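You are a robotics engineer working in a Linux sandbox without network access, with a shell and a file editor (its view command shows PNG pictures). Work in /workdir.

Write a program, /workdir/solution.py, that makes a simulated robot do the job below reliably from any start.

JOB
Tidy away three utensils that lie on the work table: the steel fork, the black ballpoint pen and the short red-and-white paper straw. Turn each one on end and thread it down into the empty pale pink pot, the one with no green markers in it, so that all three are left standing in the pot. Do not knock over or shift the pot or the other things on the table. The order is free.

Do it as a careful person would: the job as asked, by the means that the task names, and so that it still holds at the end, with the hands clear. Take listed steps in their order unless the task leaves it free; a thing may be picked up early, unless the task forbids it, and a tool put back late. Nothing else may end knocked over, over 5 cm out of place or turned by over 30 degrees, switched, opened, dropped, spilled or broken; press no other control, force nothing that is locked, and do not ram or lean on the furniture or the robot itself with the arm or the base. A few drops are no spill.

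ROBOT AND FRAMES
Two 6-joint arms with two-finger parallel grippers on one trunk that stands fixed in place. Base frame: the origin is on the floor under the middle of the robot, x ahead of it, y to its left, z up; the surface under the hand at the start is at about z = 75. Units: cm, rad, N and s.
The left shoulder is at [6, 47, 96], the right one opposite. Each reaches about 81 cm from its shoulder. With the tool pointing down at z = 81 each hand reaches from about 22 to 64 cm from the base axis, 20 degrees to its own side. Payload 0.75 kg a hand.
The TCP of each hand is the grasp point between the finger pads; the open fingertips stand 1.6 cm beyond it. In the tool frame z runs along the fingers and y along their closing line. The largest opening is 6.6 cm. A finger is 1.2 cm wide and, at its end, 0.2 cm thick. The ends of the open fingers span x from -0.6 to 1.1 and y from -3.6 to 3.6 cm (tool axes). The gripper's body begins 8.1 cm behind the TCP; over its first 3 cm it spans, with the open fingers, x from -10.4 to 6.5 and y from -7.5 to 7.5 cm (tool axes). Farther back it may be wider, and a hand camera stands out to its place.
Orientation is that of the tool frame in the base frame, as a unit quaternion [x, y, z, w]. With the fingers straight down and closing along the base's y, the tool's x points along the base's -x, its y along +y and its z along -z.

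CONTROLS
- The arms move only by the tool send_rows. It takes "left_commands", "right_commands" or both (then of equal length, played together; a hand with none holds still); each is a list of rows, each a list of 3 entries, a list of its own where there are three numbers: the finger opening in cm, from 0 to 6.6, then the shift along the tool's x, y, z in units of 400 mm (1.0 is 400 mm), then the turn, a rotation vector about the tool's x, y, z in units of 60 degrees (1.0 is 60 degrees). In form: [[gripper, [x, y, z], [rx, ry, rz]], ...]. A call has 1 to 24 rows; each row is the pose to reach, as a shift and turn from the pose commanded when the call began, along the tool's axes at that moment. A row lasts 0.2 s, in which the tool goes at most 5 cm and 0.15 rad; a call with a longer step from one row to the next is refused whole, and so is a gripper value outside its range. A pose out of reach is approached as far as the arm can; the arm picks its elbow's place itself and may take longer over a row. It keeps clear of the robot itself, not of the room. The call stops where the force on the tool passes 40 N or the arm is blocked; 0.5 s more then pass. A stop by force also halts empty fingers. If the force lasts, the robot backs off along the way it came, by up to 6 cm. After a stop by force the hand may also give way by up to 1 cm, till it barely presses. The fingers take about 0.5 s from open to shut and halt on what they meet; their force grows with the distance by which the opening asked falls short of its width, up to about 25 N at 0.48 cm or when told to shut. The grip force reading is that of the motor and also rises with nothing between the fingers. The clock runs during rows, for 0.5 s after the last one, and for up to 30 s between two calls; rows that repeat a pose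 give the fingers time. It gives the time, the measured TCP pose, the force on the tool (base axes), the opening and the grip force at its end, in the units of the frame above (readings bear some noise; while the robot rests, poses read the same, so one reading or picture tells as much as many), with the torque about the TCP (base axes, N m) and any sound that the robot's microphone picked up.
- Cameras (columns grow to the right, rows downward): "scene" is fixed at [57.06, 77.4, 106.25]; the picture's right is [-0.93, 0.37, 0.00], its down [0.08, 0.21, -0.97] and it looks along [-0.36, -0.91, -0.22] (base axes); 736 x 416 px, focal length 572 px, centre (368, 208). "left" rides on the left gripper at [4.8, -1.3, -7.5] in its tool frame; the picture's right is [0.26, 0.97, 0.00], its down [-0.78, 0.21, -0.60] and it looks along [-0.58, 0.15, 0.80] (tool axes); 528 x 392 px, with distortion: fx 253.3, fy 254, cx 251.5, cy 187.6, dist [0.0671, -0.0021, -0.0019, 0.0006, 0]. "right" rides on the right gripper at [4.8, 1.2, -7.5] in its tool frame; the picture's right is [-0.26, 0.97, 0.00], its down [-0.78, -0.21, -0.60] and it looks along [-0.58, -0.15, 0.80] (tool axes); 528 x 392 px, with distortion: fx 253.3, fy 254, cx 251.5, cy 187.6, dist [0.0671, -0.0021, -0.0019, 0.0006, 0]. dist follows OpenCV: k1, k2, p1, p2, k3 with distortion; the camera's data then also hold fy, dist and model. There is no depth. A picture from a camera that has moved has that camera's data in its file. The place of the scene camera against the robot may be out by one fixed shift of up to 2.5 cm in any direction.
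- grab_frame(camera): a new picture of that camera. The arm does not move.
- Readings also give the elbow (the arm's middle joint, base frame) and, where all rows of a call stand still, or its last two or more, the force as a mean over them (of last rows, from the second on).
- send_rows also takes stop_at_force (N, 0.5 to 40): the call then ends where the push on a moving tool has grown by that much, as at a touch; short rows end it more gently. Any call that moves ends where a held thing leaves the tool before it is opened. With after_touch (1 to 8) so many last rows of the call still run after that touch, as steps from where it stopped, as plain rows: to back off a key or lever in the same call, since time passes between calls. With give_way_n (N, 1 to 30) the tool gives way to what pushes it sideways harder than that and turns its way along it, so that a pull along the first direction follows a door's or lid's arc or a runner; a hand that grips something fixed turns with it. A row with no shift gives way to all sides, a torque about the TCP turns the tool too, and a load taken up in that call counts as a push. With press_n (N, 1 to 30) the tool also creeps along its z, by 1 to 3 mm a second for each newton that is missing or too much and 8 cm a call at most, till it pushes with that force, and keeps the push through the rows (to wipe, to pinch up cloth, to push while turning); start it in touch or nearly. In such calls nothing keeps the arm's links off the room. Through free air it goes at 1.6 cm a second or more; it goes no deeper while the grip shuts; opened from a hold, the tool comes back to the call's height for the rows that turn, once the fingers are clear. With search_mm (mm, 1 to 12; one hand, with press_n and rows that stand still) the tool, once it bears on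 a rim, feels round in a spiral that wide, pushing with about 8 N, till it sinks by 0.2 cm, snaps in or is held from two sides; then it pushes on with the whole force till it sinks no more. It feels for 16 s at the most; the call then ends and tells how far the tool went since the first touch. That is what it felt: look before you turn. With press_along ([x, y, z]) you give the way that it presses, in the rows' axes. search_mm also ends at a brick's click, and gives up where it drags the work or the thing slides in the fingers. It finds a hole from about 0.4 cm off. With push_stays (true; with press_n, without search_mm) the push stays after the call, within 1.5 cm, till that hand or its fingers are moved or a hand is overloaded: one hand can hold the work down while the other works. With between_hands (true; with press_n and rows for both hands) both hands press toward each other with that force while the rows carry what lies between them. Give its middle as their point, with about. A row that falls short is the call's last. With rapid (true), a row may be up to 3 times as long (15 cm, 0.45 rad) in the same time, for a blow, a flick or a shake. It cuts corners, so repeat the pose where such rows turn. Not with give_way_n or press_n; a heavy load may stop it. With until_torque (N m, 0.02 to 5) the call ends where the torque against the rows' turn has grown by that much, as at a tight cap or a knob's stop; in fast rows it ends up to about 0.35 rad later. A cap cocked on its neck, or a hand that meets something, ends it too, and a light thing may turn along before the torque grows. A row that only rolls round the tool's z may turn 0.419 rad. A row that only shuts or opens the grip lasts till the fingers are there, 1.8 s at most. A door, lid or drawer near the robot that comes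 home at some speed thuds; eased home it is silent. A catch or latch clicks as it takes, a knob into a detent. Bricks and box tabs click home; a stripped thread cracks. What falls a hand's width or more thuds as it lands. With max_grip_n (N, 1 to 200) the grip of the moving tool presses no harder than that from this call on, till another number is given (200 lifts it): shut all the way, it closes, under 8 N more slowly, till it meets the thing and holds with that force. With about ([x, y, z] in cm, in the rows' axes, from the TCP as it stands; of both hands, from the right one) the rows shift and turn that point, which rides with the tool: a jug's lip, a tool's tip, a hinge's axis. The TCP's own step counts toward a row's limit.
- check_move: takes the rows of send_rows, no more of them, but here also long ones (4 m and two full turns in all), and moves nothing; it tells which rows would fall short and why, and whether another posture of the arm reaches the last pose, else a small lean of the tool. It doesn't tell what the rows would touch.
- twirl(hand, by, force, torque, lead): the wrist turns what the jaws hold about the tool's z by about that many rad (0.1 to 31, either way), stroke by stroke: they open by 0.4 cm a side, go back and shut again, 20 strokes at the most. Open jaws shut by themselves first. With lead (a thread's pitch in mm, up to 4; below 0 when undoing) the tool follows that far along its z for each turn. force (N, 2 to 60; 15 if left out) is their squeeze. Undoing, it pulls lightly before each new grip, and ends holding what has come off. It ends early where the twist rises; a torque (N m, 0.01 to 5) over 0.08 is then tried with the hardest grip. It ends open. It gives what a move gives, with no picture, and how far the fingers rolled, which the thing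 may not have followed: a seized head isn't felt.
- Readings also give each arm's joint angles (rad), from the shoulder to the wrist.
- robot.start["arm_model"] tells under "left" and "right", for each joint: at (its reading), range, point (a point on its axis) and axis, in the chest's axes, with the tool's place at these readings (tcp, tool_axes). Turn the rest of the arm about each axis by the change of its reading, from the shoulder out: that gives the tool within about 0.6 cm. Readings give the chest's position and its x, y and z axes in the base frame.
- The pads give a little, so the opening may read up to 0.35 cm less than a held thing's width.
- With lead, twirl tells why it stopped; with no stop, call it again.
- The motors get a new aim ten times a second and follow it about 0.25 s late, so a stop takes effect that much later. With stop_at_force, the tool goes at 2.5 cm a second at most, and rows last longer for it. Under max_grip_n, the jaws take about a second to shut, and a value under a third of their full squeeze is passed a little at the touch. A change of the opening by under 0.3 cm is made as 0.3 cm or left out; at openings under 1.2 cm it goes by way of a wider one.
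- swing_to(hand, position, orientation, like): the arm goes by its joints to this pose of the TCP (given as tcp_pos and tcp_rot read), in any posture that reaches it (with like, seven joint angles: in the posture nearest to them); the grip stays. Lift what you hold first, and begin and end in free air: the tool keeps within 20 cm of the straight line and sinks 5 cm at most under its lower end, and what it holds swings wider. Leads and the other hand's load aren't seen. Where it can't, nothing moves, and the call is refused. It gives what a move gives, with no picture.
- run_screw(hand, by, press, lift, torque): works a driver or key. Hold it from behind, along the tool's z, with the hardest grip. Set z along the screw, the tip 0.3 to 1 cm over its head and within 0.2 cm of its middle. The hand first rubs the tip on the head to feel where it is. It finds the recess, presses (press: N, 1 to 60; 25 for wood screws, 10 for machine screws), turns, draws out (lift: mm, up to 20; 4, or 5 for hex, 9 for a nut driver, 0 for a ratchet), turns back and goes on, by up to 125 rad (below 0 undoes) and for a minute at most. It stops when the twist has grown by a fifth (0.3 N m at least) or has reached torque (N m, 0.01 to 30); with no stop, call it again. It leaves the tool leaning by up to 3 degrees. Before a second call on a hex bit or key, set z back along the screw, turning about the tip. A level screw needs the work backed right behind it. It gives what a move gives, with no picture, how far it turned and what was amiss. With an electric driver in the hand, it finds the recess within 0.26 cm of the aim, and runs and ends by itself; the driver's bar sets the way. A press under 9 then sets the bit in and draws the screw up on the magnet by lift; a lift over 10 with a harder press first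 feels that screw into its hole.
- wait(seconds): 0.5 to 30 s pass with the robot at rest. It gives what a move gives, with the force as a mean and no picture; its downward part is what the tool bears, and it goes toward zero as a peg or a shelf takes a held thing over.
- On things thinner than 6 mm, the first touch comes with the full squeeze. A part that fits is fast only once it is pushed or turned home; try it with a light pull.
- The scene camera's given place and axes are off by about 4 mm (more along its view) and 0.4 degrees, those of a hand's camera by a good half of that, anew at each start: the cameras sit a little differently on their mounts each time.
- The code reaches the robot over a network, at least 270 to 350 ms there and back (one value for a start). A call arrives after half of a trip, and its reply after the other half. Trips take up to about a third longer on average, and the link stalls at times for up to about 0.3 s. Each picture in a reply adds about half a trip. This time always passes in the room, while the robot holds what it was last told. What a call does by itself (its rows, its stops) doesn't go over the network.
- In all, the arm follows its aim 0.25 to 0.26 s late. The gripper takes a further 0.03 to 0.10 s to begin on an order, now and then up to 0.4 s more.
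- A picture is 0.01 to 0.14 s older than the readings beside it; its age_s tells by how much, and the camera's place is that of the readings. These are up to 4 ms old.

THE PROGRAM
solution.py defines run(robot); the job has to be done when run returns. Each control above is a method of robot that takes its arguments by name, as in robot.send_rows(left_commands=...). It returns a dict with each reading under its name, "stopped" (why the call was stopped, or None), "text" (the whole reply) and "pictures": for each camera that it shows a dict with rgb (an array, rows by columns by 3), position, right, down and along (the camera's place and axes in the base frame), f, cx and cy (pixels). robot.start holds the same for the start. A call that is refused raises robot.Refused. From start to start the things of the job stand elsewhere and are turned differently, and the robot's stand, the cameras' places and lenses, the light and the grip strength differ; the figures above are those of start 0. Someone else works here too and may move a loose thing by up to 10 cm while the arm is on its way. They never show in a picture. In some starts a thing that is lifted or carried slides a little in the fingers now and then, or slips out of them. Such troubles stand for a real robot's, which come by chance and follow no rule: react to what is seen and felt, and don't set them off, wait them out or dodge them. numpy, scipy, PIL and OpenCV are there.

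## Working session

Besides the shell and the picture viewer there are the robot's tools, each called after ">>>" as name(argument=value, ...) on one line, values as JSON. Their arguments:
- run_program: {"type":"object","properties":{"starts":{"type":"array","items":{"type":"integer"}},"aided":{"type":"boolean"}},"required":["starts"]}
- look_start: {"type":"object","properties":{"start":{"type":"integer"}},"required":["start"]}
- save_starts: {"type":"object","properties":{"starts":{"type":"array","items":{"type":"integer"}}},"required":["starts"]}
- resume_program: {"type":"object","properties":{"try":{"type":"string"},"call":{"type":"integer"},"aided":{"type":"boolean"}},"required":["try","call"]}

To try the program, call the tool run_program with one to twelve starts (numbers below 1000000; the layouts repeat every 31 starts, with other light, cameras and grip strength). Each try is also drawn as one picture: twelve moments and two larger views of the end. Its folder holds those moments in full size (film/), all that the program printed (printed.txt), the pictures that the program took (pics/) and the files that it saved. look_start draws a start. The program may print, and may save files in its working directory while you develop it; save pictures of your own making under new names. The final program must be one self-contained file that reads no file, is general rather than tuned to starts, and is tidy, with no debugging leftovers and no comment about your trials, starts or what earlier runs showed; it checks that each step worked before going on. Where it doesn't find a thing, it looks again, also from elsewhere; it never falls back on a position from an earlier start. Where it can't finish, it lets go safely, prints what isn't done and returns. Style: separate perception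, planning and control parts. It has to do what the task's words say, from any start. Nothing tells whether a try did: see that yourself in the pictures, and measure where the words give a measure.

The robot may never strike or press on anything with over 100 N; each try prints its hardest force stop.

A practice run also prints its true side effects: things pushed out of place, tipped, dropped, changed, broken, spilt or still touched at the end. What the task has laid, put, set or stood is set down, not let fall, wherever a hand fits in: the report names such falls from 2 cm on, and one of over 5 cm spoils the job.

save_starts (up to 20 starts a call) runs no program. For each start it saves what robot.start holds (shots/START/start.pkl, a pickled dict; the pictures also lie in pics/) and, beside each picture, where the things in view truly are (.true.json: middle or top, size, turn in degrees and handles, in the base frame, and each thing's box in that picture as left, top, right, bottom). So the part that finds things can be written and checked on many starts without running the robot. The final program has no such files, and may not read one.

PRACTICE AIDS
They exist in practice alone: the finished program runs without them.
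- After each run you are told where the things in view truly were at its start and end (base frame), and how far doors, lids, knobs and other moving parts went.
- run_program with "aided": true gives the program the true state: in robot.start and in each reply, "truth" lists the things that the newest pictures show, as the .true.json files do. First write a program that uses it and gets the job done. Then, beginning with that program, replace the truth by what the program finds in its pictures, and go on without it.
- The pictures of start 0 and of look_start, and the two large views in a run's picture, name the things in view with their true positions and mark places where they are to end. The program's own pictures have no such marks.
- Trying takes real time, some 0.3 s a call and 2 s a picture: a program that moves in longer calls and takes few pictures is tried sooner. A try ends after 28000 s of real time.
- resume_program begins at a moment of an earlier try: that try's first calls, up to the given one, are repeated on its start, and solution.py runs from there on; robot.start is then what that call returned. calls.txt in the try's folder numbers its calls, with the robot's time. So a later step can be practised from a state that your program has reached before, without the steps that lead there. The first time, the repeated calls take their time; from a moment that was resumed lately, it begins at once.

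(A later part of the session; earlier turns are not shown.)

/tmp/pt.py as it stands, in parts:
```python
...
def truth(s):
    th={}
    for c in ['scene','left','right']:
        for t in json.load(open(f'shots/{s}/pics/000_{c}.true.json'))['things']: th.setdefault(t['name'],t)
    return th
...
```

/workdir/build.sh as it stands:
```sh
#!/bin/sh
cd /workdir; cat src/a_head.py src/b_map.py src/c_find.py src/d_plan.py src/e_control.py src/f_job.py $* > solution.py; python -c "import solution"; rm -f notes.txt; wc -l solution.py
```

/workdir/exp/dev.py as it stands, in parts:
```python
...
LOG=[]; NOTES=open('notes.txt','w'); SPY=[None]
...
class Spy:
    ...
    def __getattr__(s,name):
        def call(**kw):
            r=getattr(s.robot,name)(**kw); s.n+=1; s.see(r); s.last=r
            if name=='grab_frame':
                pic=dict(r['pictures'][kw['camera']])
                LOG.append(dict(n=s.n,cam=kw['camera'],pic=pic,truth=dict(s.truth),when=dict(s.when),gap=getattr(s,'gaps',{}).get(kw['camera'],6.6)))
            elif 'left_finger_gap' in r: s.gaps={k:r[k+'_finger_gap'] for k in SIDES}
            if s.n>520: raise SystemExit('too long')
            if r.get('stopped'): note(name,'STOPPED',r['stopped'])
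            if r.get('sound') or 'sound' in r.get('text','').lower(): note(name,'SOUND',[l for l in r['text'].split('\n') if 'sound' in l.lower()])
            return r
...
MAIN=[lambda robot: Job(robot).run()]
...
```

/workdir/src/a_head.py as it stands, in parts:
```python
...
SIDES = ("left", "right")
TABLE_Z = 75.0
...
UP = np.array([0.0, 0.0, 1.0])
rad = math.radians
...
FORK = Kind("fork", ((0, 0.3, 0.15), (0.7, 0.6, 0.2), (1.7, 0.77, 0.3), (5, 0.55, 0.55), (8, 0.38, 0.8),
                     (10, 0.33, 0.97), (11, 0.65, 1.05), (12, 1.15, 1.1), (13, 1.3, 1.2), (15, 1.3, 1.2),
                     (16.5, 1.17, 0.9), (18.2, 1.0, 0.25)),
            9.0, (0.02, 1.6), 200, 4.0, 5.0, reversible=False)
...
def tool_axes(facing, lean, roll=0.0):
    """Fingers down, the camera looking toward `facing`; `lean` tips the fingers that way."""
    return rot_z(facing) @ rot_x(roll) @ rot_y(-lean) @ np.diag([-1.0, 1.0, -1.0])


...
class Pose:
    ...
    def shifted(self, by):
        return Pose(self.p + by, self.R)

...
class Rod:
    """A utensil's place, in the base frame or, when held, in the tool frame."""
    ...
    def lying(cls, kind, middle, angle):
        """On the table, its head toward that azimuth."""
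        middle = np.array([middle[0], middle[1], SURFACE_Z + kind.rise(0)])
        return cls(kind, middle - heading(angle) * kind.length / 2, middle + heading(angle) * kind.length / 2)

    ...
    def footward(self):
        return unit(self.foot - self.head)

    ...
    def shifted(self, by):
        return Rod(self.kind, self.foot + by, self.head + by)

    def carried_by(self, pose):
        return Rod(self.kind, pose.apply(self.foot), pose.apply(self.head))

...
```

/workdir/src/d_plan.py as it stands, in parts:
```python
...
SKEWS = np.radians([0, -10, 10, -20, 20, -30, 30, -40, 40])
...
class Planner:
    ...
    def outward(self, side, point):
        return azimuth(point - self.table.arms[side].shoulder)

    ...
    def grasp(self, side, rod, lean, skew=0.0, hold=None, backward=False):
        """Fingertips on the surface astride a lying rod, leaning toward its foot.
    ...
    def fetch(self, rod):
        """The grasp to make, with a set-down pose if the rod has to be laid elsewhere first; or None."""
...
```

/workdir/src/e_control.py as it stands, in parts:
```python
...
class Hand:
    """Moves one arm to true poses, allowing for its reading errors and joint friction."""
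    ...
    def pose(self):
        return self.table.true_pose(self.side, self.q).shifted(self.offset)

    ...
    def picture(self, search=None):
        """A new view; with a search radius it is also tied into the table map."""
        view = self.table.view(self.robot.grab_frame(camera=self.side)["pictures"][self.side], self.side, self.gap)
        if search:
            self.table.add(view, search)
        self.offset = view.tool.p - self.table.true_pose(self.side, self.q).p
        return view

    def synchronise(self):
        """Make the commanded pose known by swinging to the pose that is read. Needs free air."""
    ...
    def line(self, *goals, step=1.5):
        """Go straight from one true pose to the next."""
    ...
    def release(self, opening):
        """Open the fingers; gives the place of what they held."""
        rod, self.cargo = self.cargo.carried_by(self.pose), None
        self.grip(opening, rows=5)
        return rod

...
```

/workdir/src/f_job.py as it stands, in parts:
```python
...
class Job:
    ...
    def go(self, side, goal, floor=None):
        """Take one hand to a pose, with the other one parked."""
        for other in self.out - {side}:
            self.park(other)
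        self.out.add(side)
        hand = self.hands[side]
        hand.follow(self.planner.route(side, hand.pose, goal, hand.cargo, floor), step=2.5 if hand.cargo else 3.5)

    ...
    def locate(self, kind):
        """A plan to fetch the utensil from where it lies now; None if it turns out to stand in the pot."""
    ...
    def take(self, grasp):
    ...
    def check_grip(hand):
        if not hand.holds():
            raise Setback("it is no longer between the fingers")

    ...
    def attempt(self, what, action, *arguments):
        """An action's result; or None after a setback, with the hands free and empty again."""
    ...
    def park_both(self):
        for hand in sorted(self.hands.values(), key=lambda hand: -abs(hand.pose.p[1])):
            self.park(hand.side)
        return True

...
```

```bash
cd /workdir; sed -i 's/if s.n>520:/if s.n>LIMIT[0]:/; s/^LOG=\[\];/LIMIT=[520]; LOG=[];/' exp/dev.py; cat > exp/fork2.py <<'E'

import random
LIMIT[0]=700
RES=open('res.txt','w')
VARIANTS={'down':[(35,9,200),(35,10,200),(35,7.5,200),(15,9,200)],'up':[(35,9,200),(10,9,200),(10,9,10),(35,9,10),(25,13.5,200),(25,16,200)]}
def main(robot):
    job=Job(robot); P=job.planner; rng=random.Random(int(robot.start['right_tcp_pos'][0]*100))
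    for hand in job.hands.values(): hand.synchronise()
    job.park_both()
    spot=np.array([40,-28,0.]); count={'down':rng.randrange(12),'up':rng.randrange(12)}
    def sample():
        if not job.locate(FORK): return
        rod=job.scene.lying[FORK]; face='up' if abs(SPY[0].truth['fork']['tilt'])>90 else 'down'
        count[face]+=1; lean,hold,squeeze=VARIANTS[face][count[face]%len(VARIANTS[face])]
        g=min((P.grasp(side,rod,rad(lean),skew,hold,back) for side in SIDES for skew in SKEWS[:3] for back in (False,)),key=lambda g:g.cost)
        if g.cost>30: g=P.fetch(rod)[0]; lean,hold,squeeze=-1,-1,200
        hand=job.hands[g.side]; old=Hand.grip.__get__(hand); gaps=[]
        def grip(opening,**k):
            if 'max_grip_n' in k: k['max_grip_n']=squeeze
            old(opening,**k)
            if opening==0: gaps.append(hand.gap)
        hand.grip=grip; stage='take'
        def state():
            hand.picture(); t=SPY[0].truth['fork']; r=hand.cargo.carried_by(hand.pose)
            gaps.append((hand.gap,np.round(hand.pose.R.T@(np.array(t['centre'])-r.middle),1).tolist(),t['tilt'],round(math.degrees(math.asin(-r.footward[2])))))
        try:
            job.take(g); state()
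            for k,tilt in enumerate((70,0,70)):
                stage='carry%d'%k
                axes=tool_axes(P.outward(g.side,spot)+(math.pi if tilt else rng.uniform(-1,1)+math.pi/2*(1 if g.side=='right' else -1)),rad(lean-tilt if lean>0 else -30))
                job.go(g.side,Pose(spot+UP*(TABLE_Z+(10 if not tilt else 5))-axes@hand.cargo.foot,axes),floor=TABLE_Z+6); state(); job.check_grip(hand)
            stage='ok'
            r=hand.release(4); r=Rod.lying(FORK,r.middle,0); job.leads[FORK]=[r]; hand.line(hand.pose.shifted(4*UP))
        finally:
            del hand.grip; print(face,lean,hold,squeeze,stage,*gaps,file=RES,flush=True)
            for e in LOG: e.pop('pic',None)
    for _ in range(11): job.attempt('sample',sample)
MAIN[0]=main
E
./build.sh exp/dev.py exp/fork2.py
```

```text
1783 solution.py
```

>>> run_program(starts=[63,71,73,75,77,81], aided=true)

```text
start 63: the program ran to its end; ended at 574 s after 317 calls; force stops 0; side effects: none; picture: runs/019_start63/film.png
truly, at the start (base frame, cm): fork middle [45.1, -3.5, 75.8], turned 0.0 degrees; pot top [34.0, 10.4, 75.7], turned 180.0 degrees; ballpoint pen middle [30.9, 38.4, 75.4], turned -63.0 degrees; paper straw middle [58.0, 12.3, 75.6], turned 174.0 degrees; pen pot middle [34.0, 10.4, 79.4], turned 180.0 degrees; record card middle [54.8, 1.4, 75.1], turned -88.0 degrees; used glove middle [54.1, 29.8, 76.4]; scent menu middle [57.0, 29.7, 75.1], turned -88.0 degrees; instruction card middle [58.5, 16.3, 75.2], turned -90.0 degrees; scent menu middle [59.0, 17.0, 75.1], turned -91.0 degrees; metal sheet middle [58.3, 22.4, 75.0], turned -89.0 degrees; jigger middle [67.3, -0.3, 79.3], turned -90.0 degrees; ink pad middle [51.0, 57.5, 75.8], turned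 -90.0 degrees
truly, at the end (base frame, cm): fork middle [50.4, -25.3, 75.3], turned -153.0 degrees; pot top [34.0, 10.4, 75.7], turned 180.0 degrees; ballpoint pen middle [30.9, 38.4, 75.4], turned -63.0 degrees; paper straw middle [58.0, 12.3, 75.6], turned 174.0 degrees; spray bottle middle [67.5, -24.4, 79.0], turned -50.0 degrees; scent strip middle [68.3, -39.9, 78.3], turned -120.0 degrees; scent strip middle [71.2, -40.3, 77.9], turned -100.0 degrees; dish with the black cherry strip middle [71.8, -36.1, 76.5], turned -90.0 degrees; record card middle [54.9, 1.7, 75.1], turned -88.0 degrees; rubber stamp middle [44.5, 68.5, 78.9], turned -90.0 degrees; ink pad middle [51.0, 57.5, 75.8], turned -90.0 degrees; wipe sachet middle [70.9, -8.3, 75.1], turned 172.0 degrees; metal sheet middle [57.9, -58.8, 75.1], turned -93.0 degrees; jigger middle [67.3, -0.3, 79.3], turned -90.0 degrees; pen pot middle [34.0, 10.4, 79.4], turned 180.0 degrees; dial middle [47.0, 77.5, 79.8], turned to 0.0 degrees (shut 0.0, open 355.0)
truly, parts that move: dial turns from 0 (shut) to 355 (open) degrees: 0 at the start, 0 to 0 on the way, 0 at the end; spray button slides from 0 (shut) to 4 (open) mm: -0 at the start, -0 to -0 on the way, -0 at the end
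sample: the fingers missed it
sample: the right arm was stopped: stopped in row 3 (right hand): the held thing left the tool; the commanded pose is now the measured one
sample: the right arm was stopped: stopped in row 6 (right hand): the held thing left the tool; the commanded pose is now the measured one
sample: it seems to have been moved
sample: the right arm was stopped: stopped in row 6 (right hand): the held thing left the tool; the commanded pose is now the measured one
sample: the right arm was stopped: stopped in row 6 (right hand): the held thing left the tool; the commanded pose is now the measured one

start 71: the program ran to its end; ended at 537 s after 302 calls; force stops 0; side effects: none; picture: runs/019_start71/film.png
truly, at the start (base frame, cm): fork middle [45.1, -8.5, 75.8], turned 0.0 degrees; pot top [28.7, 3.3, 75.7], turned 96.0 degrees; ballpoint pen middle [38.1, 20.0, 75.4], turned -154.0 degrees; paper straw middle [62.3, 12.1, 75.6], turned -46.0 degrees; used glove middle [54.1, 24.8, 76.4]; scent menu middle [57.0, 24.7, 75.1], turned -88.0 degrees; pen pot middle [28.7, 3.3, 79.4], turned 96.0 degrees; metal sheet middle [58.3, 17.4, 75.0], turned -89.0 degrees; scent menu middle [59.0, 12.0, 75.1], turned -91.0 degrees; instruction card middle [58.5, 11.3, 75.2], turned -90.0 degrees; ink pad middle [51.0, 52.5, 75.8], turned -90.0 degrees; mixing glass middle [74.1, 24.6, 83.2], turned -90.0 degrees; record card middle [54.8, -3.6, 75.1], turned -88.0 degrees; scent strip middle [68.2, 9.1, 75.2], turned 95.0 degrees; wick middle [77.0, 12.1, 81.8], turned -90.0 degrees; putty lump middle [74.4, 42.2, 75.9], turned 16.0 degrees
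truly, at the end (base frame, cm): fork middle [50.9, -23.1, 75.7], turned -170.0 degrees; pot top [28.7, 3.3, 75.7], turned 96.0 degrees; ballpoint pen middle [38.1, 20.0, 75.4], turned -154.0 degrees; paper straw middle [62.3, 12.1, 75.6], turned -46.0 degrees; spray button middle [67.5, -29.4, 85.4], slid to -0.0 (shut 0.0, open 0.4); spray head middle [67.5, -29.4, 80.1], turned -50.0 degrees; spray bottle middle [67.5, -29.4, 79.0], turned -50.0 degrees; record card middle [54.8, -3.6, 75.1], turned -88.0 degrees; pen pot middle [28.7, 3.3, 79.4], turned 96.0 degrees; wipe sachet middle [70.9, -13.3, 75.1], turned 172.0 degrees; jigger middle [67.3, -5.2, 79.3], turned -90.0 degrees; rubber stamp middle [44.5, 63.5, 78.9], turned -90.0 degrees; dish with the black cherry strip middle [71.8, -41.1, 76.5], turned -90.0 degrees; ink pad middle [51.0, 52.5, 75.8], turned -90.0 degrees; dial middle [47.0, 72.5, 79.8], turned to 0.0 degrees (shut 0.0, open 355.0); crumpled tissue middle [74.0, -5.2, 76.3]
truly, parts that move: dial turns from 0 (shut) to 355 (open) degrees: 0 at the start, 0 to 0 on the way, 0 at the end; spray button slides from 0 (shut) to 4 (open) mm: -0 at the start, -0 to -0 on the way, -0 at the end
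sample: the right arm was stopped: stopped in row 1 (right hand): the held thing left the tool; the commanded pose is now the measured one
sample: the right arm was stopped: stopped in row 4 (right hand): the held thing left the tool; the commanded pose is now the measured one
sample: the right arm was stopped: stopped in row 4 (right hand): the held thing left the tool; the commanded pose is now the measured one
sample: the right arm was stopped: stopped in row 24 (right hand): the held thing left the tool; the commanded pose is now the measured one
sample: the right arm was stopped: stopped in row 10 (right hand): the held thing left the tool; the commanded pose is now the measured one
sample: the right arm was stopped: stopped in row 1 (right hand): the held thing left the tool; the commanded pose is now the measured one
sample: the right arm was stopped: stopped in row 2 (right hand): the held thing left the tool; the commanded pose is now the measured one
sample: it seems to have been moved
sample: the right arm was stopped: stopped in row 13 (right hand): the held thing left the tool; the commanded pose is now the measured one

start 73: the program ran to its end; ended at 559 s after 316 calls; force stops 0; side effects: none; picture: runs/019_start73/film.png
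truly, at the start (base frame, cm): fork middle [50.1, -3.5, 75.8], turned 0.0 degrees; pot top [34.4, 9.5, 75.7], turned 172.0 degrees; ballpoint pen middle [38.5, 26.3, 75.4], turned 160.0 degrees; paper straw middle [58.8, 17.7, 75.6], turned -84.0 degrees; pen pot middle [34.4, 9.5, 79.4], turned 172.0 degrees; used glove middle [59.1, 29.8, 76.4]; scent menu middle [62.0, 29.7, 75.1], turned -88.0 degrees; metal sheet middle [63.3, 22.4, 75.0], turned -89.0 degrees; record card middle [59.8, 1.4, 75.1], turned -88.0 degrees; ink pad middle [56.0, 57.5, 75.8], turned -90.0 degrees; instruction card middle [63.5, 16.3, 75.2], turned -90.0 degrees; scent menu middle [64.0, 17.0, 75.1], turned -91.0 degrees; rubber stamp middle [49.5, 68.5, 78.9], turned -90.0 degrees; mixing glass middle [79.1, 29.6, 83.2], turned -90.0 degrees; jigger middle [72.3, -0.3, 79.3], turned -90.0 degrees; spray button middle [72.5, -24.4, 85.4], slid to -0.0 (shut 0.0, open 0.4)
truly, at the end (base frame, cm): fork middle [45.4, -26.2, 75.3], turned -162.0 degrees; pot top [34.4, 9.5, 75.7], turned 172.0 degrees; ballpoint pen middle [38.5, 26.3, 75.4], turned 160.0 degrees; paper straw middle [58.8, 17.7, 75.6], turned -84.0 degrees; spray button middle [72.5, -24.4, 85.4], slid to -0.0 (shut 0.0, open 0.4); spray head middle [72.5, -24.4, 80.1], turned -50.0 degrees; spray bottle middle [72.5, -24.4, 79.0], turned -50.0 degrees; record card middle [59.7, 1.7, 75.1], turned -88.0 degrees; dish with the black cherry strip middle [76.8, -36.1, 76.5], turned -90.0 degrees; scent strip middle [76.2, -40.3, 77.9], turned -100.0 degrees; candle jar middle [68.9, -50.1, 79.8], turned -20.0 degrees; scent strip middle [77.5, -40.5, 78.0], turned -97.0 degrees; wipe sachet middle [75.9, -8.3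, 75.1], turned 172.0 degrees; jigger middle [72.3, -0.3, 79.3], turned -90.0 degrees; metal sheet middle [62.9, -58.8, 75.1], turned -93.0 degrees; pen pot middle [34.4, 9.5, 79.4], turned 172.0 degrees
truly, parts that move: spray button slides from 0 (shut) to 4 (open) mm: -0 at the start, -0 to -0 on the way, -0 at the end; dial turns from 0 (shut) to 355 (open) degrees: 0 at the start, 0 to 0 on the way, 0 at the end
sample: the right arm was stopped: stopped in row 6 (right hand): the held thing left the tool; the commanded pose is now the measured one
sample: the right arm was stopped: stopped in row 3 (right hand): the held thing left the tool; the commanded pose is now the measured one
sample: the fingers missed it
sample: the right arm was stopped: stopped in row 3 (right hand): the held thing left the tool; the commanded pose is now the measured one
sample: the right arm was stopped: stopped in row 5 (right hand): the held thing left the tool; the commanded pose is now the measured one
sample: it seems to have been moved

start 75: the program ran to its end; ended at 1286 s after 498 calls; force stops 0; side effects: none; picture: runs/019_start75/film.png
truly, at the start (base frame, cm): fork middle [45.1, -3.5, 75.8], turned 0.0 degrees; pot top [27.7, 6.7, 75.7], turned 100.0 degrees; ballpoint pen middle [39.0, 36.0, 75.4], turned -69.0 degrees; paper straw middle [56.3, 15.0, 75.6], turned -176.0 degrees; pen pot middle [27.7, 6.7, 79.4], turned 100.0 degrees; used glove middle [54.1, 29.8, 76.4]; scent menu middle [57.0, 29.7, 75.1], turned -88.0 degrees; metal sheet middle [58.3, 22.4, 75.0], turned -89.0 degrees; ink pad middle [51.0, 57.5, 75.8], turned -90.0 degrees; instruction card middle [58.5, 16.3, 75.2], turned -90.0 degrees; record card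 middle [54.8, 1.4, 75.1], turned -88.0 degrees; scent menu middle [59.0, 17.0, 75.1], turned -91.0 degrees
truly, at the end (base frame, cm): fork middle [46.3, -27.2, 76.1], turned -177.0 degrees; pot top [27.7, 6.7, 75.7], turned 100.0 degrees; ballpoint pen middle [39.0, 36.0, 75.4], turned -69.0 degrees; paper straw middle [56.3, 15.0, 75.6], turned -176.0 degrees; pen pot middle [27.7, 6.7, 79.4], turned 100.0 degrees; record card middle [54.8, 1.7, 75.1], turned -88.0 degrees; rubber stamp middle [44.5, 68.5, 78.9], turned -90.0 degrees; ink pad middle [51.0, 57.5, 75.8], turned -90.0 degrees; instruction card middle [58.5, 16.3, 75.2], turned -90.0 degrees; scent menu middle [59.0, 17.0, 75.1], turned -91.0 degrees; jigger middle [67.3, -0.3, 79.3], turned -90.0 degrees; metal sheet middle [58.3, 22.4, 75.0], turned -89.0 degrees; dial middle [47.0, 77.5, 79.8], turned to 0.0 degrees (shut 0.0, open 355.0); used glove middle [54.1, 29.8, 76.4]; kitchen timer middle [47.0, 77.5, 76.7], turned -90.0 degrees
truly, parts that move: dial turns from 0 (shut) to 355 (open) degrees: 0 at the start, 0 to 0 on the way, 0 at the end; spray button slides from 0 (shut) to 4 (open) mm: -0 at the start, -0 to -0 on the way, -0 at the end
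sample: it was not found where a hand can take it
sample: it was not found where a hand can take it
sample: it was not found where a hand can take it
sample: it was not found where a hand can take it
sample: it was not found where a hand can take it
sample: it was not found where a hand can take it
sample: it was not found where a hand can take it
sample: it was not found where a hand can take it
sample: it was not found where a hand can take it
sample: it was not found where a hand can take it

start 77: the program ran to its end; ended at 1144 s after 588 calls; force stops 0; side effects: none; picture: runs/019_start77/film.png
truly, at the start (base frame, cm): fork middle [45.1, -3.5, 75.8], turned 0.0 degrees; pot top [34.4, 18.9, 75.7], turned 14.0 degrees; ballpoint pen middle [35.3, 33.9, 75.4], turned -128.0 degrees; paper straw middle [58.9, 17.6, 75.6], turned -137.0 degrees; ink pad middle [51.0, 57.5, 75.8], turned -90.0 degrees; used glove middle [54.1, 29.8, 76.4]; pen pot middle [34.4, 18.9, 79.4], turned 14.0 degrees; rubber stamp middle [44.5, 68.5, 78.9], turned -90.0 degrees; scent menu middle [57.0, 29.7, 75.1], turned -88.0 degrees; metal sheet middle [58.3, 22.4, 75.0], turned -89.0 degrees; gift card middle [56.0, 69.5, 75.0], turned -86.0 degrees; dial middle [47.0, 77.5, 79.8], turned to 0.0 degrees (shut 0.0, open 355.0); kitchen timer middle [47.0, 77.5, 76.7], turned -90.0 degrees; scent menu middle [59.0, 17.0, 75.1], turned -91.0 degrees; instruction card middle [58.5, 16.3, 75.2], turned -90.0 degrees; record card middle [54.8, 1.4, 75.1], turned -88.0 degrees
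truly, at the end (base frame, cm): fork middle [49.1, -26.1, 76.1], turned -177.0 degrees; pot top [34.4, 18.9, 75.7], turned 14.0 degrees; ballpoint pen middle [35.3, 33.9, 75.4], turned -128.0 degrees; paper straw middle [58.9, 17.6, 75.6], turned -137.0 degrees; pen pot middle [34.4, 18.9, 79.4], turned 14.0 degrees; used glove middle [54.1, 29.8, 76.4]; scent menu middle [57.0, 29.7, 75.1], turned -88.0 degrees; metal sheet middle [58.3, 22.4, 75.0], turned -89.0 degrees; instruction card middle [58.5, 16.3, 75.2], turned -90.0 degrees; scent menu middle [59.0, 17.0, 75.1], turned -91.0 degrees; record card middle [54.8, 2.0, 75.1], turned -88.0 degrees; scent strip middle [68.2, 14.1, 75.2], turned 95.0 degrees; metal sheet middle [57.9, -58.8, 75.1], turned -93.0 degrees
truly, parts that move: dial turns from 0 (shut) to 355 (open) degrees: 0 at the start, 0 to 0 on the way, 0 at the end; spray button slides from 0 (shut) to 4 (open) mm: -0 at the start, -0 to -0 on the way, -0 at the end
sample: the fingers came down on something
sample: it was not found where a hand can take it
sample: it was not found where a hand can take it
sample: it was not found where a hand can take it
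sample: it was not found where a hand can take it
sample: it was not found where a hand can take it
sample: it was not found where a hand can take it

start 81: the program ran to its end; ended at 1185 s after 478 calls; force stops 0; side effects: none; picture: runs/019_start81/film.png
truly, at the start (base frame, cm): fork middle [45.1, -8.5, 75.8], turned 0.0 degrees; pot top [26.1, 7.6, 75.7], turned 51.0 degrees; ballpoint pen middle [27.6, 26.3, 75.4], turned 144.0 degrees; paper straw middle [58.7, 12.1, 75.6], turned 177.0 degrees; pen pot middle [26.1, 7.6, 79.4], turned 51.0 degrees; used glove middle [54.1, 24.8, 76.4]; record card middle [54.8, -3.6, 75.1], turned -88.0 degrees; scent menu middle [57.0, 24.7, 75.1], turned -88.0 degrees; instruction card middle [58.5, 11.3, 75.2], turned -90.0 degrees; metal sheet middle [58.3, 17.4, 75.0], turned -89.0 degrees; ink pad middle [51.0, 52.5, 75.8], turned -90.0 degrees; scent menu middle [59.0, 12.0, 75.1], turned -91.0 degrees; jigger middle [67.3, -5.3, 79.3], turned -90.0 degrees; rubber stamp middle [44.5, 63.5, 78.9], turned -90.0 degrees; scent strip middle [68.2, 9.1, 75.2], turned 95.0 degrees; mixing glass middle [74.1, 24.6, 83.2], turned -90.0 degrees
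truly, at the end (base frame, cm): fork middle [45.7, -21.3, 76.1], turned -121.0 degrees; pot top [26.1, 7.6, 75.7], turned 51.0 degrees; ballpoint pen middle [27.6, 26.3, 75.4], turned 144.0 degrees; paper straw middle [58.7, 12.1, 75.6], turned 177.0 degrees; pen pot middle [26.1, 7.6, 79.4], turned 51.0 degrees; rubber stamp middle [44.5, 63.5, 78.9], turned -90.0 degrees; ink pad middle [51.0, 52.5, 75.8], turned -90.0 degrees; record card middle [54.8, -3.6, 75.1], turned -88.0 degrees; dial middle [47.0, 72.5, 79.8], turned to 0.0 degrees (shut 0.0, open 355.0); instruction card middle [58.5, 11.3, 75.2], turned -90.0 degrees; kitchen timer middle [47.0, 72.5, 76.7], turned -90.0 degrees; scent menu middle [59.0, 12.0, 75.1], turned -91.0 degrees; used glove middle [54.1, 24.8, 76.4]; metal sheet middle [58.3, 17.4, 75.0], turned -89.0 degrees; gift card middle [56.0, 64.5, 75.0], turned -86.0 degrees
truly, parts that move: dial turns from 0 (shut) to 355 (open) degrees: 0 at the start, 0 to 0 on the way, 0 at the end; spray button slides from 0 (shut) to 4 (open) mm: -0 at the start, -0 to -0 on the way, -0 at the end
sample: it was not found where a hand can take it
sample: the empty pot was not found
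sample: it was not found where a hand can take it
sample: it was not found where a hand can take it
sample: the empty pot was not found
sample: it was not found where a hand can take it
sample: it was not found where a hand can take it
sample: the empty pot was not found
sample: it was not found where a hand can take it
```

```bash
cd /workdir; for f in runs/019_start*/res.txt; do echo == $f; cat $f; done; wc -l src/*.py; ls runs | tail -20
```

```text
== runs/019_start63/res.txt
down 35 7.5 200 ok 0.91 (0.91, [-0.7, 0.0, 0.4], 4, 5) (0.91, [0.1, 0.2, 0.4], 70, 74) (0.91, [-0.2, -0.3, 0.2], 6, 5) (0.91, [0.1, 0.2, 0.4], 70, 75)
down 15 9 200 ok 0.83 (0.83, [0.3, 0.3, -0.0], 1, 5) (0.83, [0.3, 0.2, 0.4], 71, 75) (0.83, [0.1, -0.2, 0.0], 1, 5) (0.83, [0.4, 0.2, 0.3], 71, 75)
down 35 9 200 ok 0.75 (0.75, [0.2, 0.2, -0.2], 0, 5) (0.75, [0.3, 0.2, 0.2], 69, 74) (0.75, [0.1, -0.2, -0.1], 1, 5) (0.73, [0.4, 0.2, 0.2], 69, 75)
down -1 -1 200 ok 0.75 (0.78, [0.2, 0.2, -0.1], 0, 5) (0.78, [0.2, 0.3, 0.3], 53, 58) (0.75, [-0.2, -0.2, 0.1], 54, 60) (0.08, [0.2, 0.4, 0.7], 85, 60)
up 10 9 200 take 0.0
up 10 9 10 take 0.78
up 35 9 10 take 0.73
up 25 13.5 200 take
up -1 -1 200 take 0.65
down 35 7.5 200 take 0.88
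down 15 9 200 ok 0.81 (0.81, [0.1, 0.2, -0.1], 1, 5) (0.78, [0.2, 0.2, 0.4], 71, 74) (0.08, [-0.1, -0.4, 0.4], 91, 5) (0.08, [0.3, 0.0, 1.2], 88, 74)
== runs/019_start71/res.txt
down 35 7.5 200 ok 0.91 (0.91, [0.5, -0.3, -0.3], 4, 4) (0.9, [-0.5, 0.0, -0.3], 71, 74) (0.06, [-0.1, 0.6, 1.0], 94, 5) (0.03, [-0.2, -0.1, 0.3], 89, 74)
up 10 9 10 take 0.69
up -1 -1 200 take 0.58
up -1 -1 200 take 0.7
up -1 -1 200 carry0 0.61 (0.61, [-1.1, -0.0, 1.1], 175, 5)
up -1 -1 200 carry0 0.61 (0.61, [-1.2, 0.3, 1.1], 174, 6)
up 10 9 200 take 0.67
up 10 9 10 take
up -1 -1 200 ok 0.61 (0.61, [-1.4, -0.1, 1.1], 175, 5) (0.61, [-1.4, 0.1, 0.4], 121, 59) (0.61, [-0.3, 0.9, 1.1], 123, 60) (0.59, [-1.4, 0.2, 0.5], 123, 59)
up 25 13.5 200 take
up -1 -1 200 carry0 0.66 (0.66, [-0.6, 0.3, 0.9], 175, 5)
== runs/019_start73/res.txt
down 35 9 200 take 0.76
down 35 10 200 ok 0.84 (0.84, [-0.3, -0.6, 0.2], 0, 4) (0.84, [-0.3, 0.2, -0.1], 70, 74) (0.8, [0.3, 0.3, -0.1], 1, 5) (0.8, [-0.3, 0.2, -0.2], 70, 74)
down 35 7.5 200 ok 0.91 (0.91, [-0.4, 0.3, 0.3], 0, 5) (0.91, [-0.3, 0.2, -0.3], 70, 75) (0.91, [-0.2, 0.5, 0.3], 4, 5) (0.91, [-0.2, 0.2, -0.1], 65, 73)
down 15 9 200 ok 0.8 (0.8, [-0.4, 0.4, 0.1], 0, 5) (0.8, [-0.2, 0.2, -0.3], 70, 75) (0.8, [0.1, 0.6, 0.1], 7, 5) (0.8, [-0.1, 0.2, 0.1], 57, 74)
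down 35 9 200 ok 0.72 (0.72, [-0.4, 0.5, 0.3], 1, 5) (0.72, [-0.3, 0.2, -0.2], 69, 75) (0.72, [0.4, 0.2, -0.2], 14, 5) (0.08, [-0.2, 0.4, 0.0], 83, 75)
up -1 -1 200 ok 0.61 (0.61, [-0.9, 0.4, 1.1], 175, 4) (0.61, [-0.8, 0.2, 0.7], 116, 64) (0.08, [-0.1, 0.2, 1.4], 88, 65) (0.08, [-0.6, 0.1, 1.1], 90, 65)
up 35 9 200 take
up 10 9 200 take 0.0
up 10 9 10 take
up 35 9 10 carry1 0.65 (0.65, [-0.6, 0.5, 0.9], 175, 5) (0.65, [-0.8, 0.2, 0.5], 113, 75)
up 25 13.5 200 take
== runs/019_start75/res.txt
down 15 9 200 ok 0.76 (0.76, [0.6, -0.1, -0.4], 0, 5) (0.76, [-0.4, -0.3, -0.5], 68, 74) (0.76, [-0.8, 0.4, 0.3], 11, 5) (0.77, [-0.3, -0.4, -0.4], 60, 74)
== runs/019_start77/res.txt
down 35 7.5 200 ok 0.95 (0.95, [-0.0, 0.3, -0.1], 0, 4) (0.95, [0.0, 0.0, 0.0], 70, 74) (0.95, [-0.3, 0.2, 0.1], 1, 5) (0.95, [-0.0, -0.0, 0.1], 70, 74)
down 15 9 200 ok 0.84 (0.84, [-0.1, 0.0, -0.1], 0, 4) (0.84, [0.2, -0.0, -0.0], 71, 75) (0.84, [-0.1, 0.2, -0.0], 0, 5) (0.84, [0.2, -0.0, -0.0], 71, 75)
down -1 -1 200 ok 0.76 (0.76, [0.0, 0.3, -0.1], 0, 4) (0.76, [-0.0, 0.1, -0.0], 35, -30) (0.76, [-0.1, 0.2, -0.1], 35, -30) (0.76, [-0.1, -0.0, -0.1], 31, -26)
down 35 10 200 take
down 35 7.5 200 ok 1.01 (1.01, [0.1, 0.3, -0.1], 1, 3) (0.08, [0.4, 0.0, 0.2], 82, 74) (0.08, [0.2, 0.4, 0.3], 89, 4) (0.08, [0.4, 0.1, 0.3], 83, 74)
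== runs/019_start81/res.txt
down 35 10 200 ok 0.98 (0.98, [0.3, -0.3, 0.1], 0, 5) (0.94, [-0.4, -0.2, -0.1], 70, 75) (0.94, [0.1, 0.4, 0.1], 2, 5) (0.91, [-0.4, -0.2, -0.2], 68, 75)
down 35 7.5 200 ok 0.88 (0.88, [-0.4, -0.3, 0.3], 8, 5) (0.88, [-0.4, -0.2, -0.2], 70, 74) (0.86, [-0.4, 0.3, 0.3], 9, 5) (0.06, [-0.1, -0.3, 0.5], 83, 74)
  261 src/a_head.py
  310 src/b_map.py
  259 src/c_find.py
  339 src/d_plan.py
  182 src/e_control.py
  299 src/f_job.py
 1650 total
015_start82
015_start83
016_start79
017_start79
018_start79
018_start84
018_start85
018_start86
018_start87
018_start88
018_start89
018_start90
018_start91
018_start92
019_start63
019_start71
019_start73
019_start75
019_start77
019_start81
```

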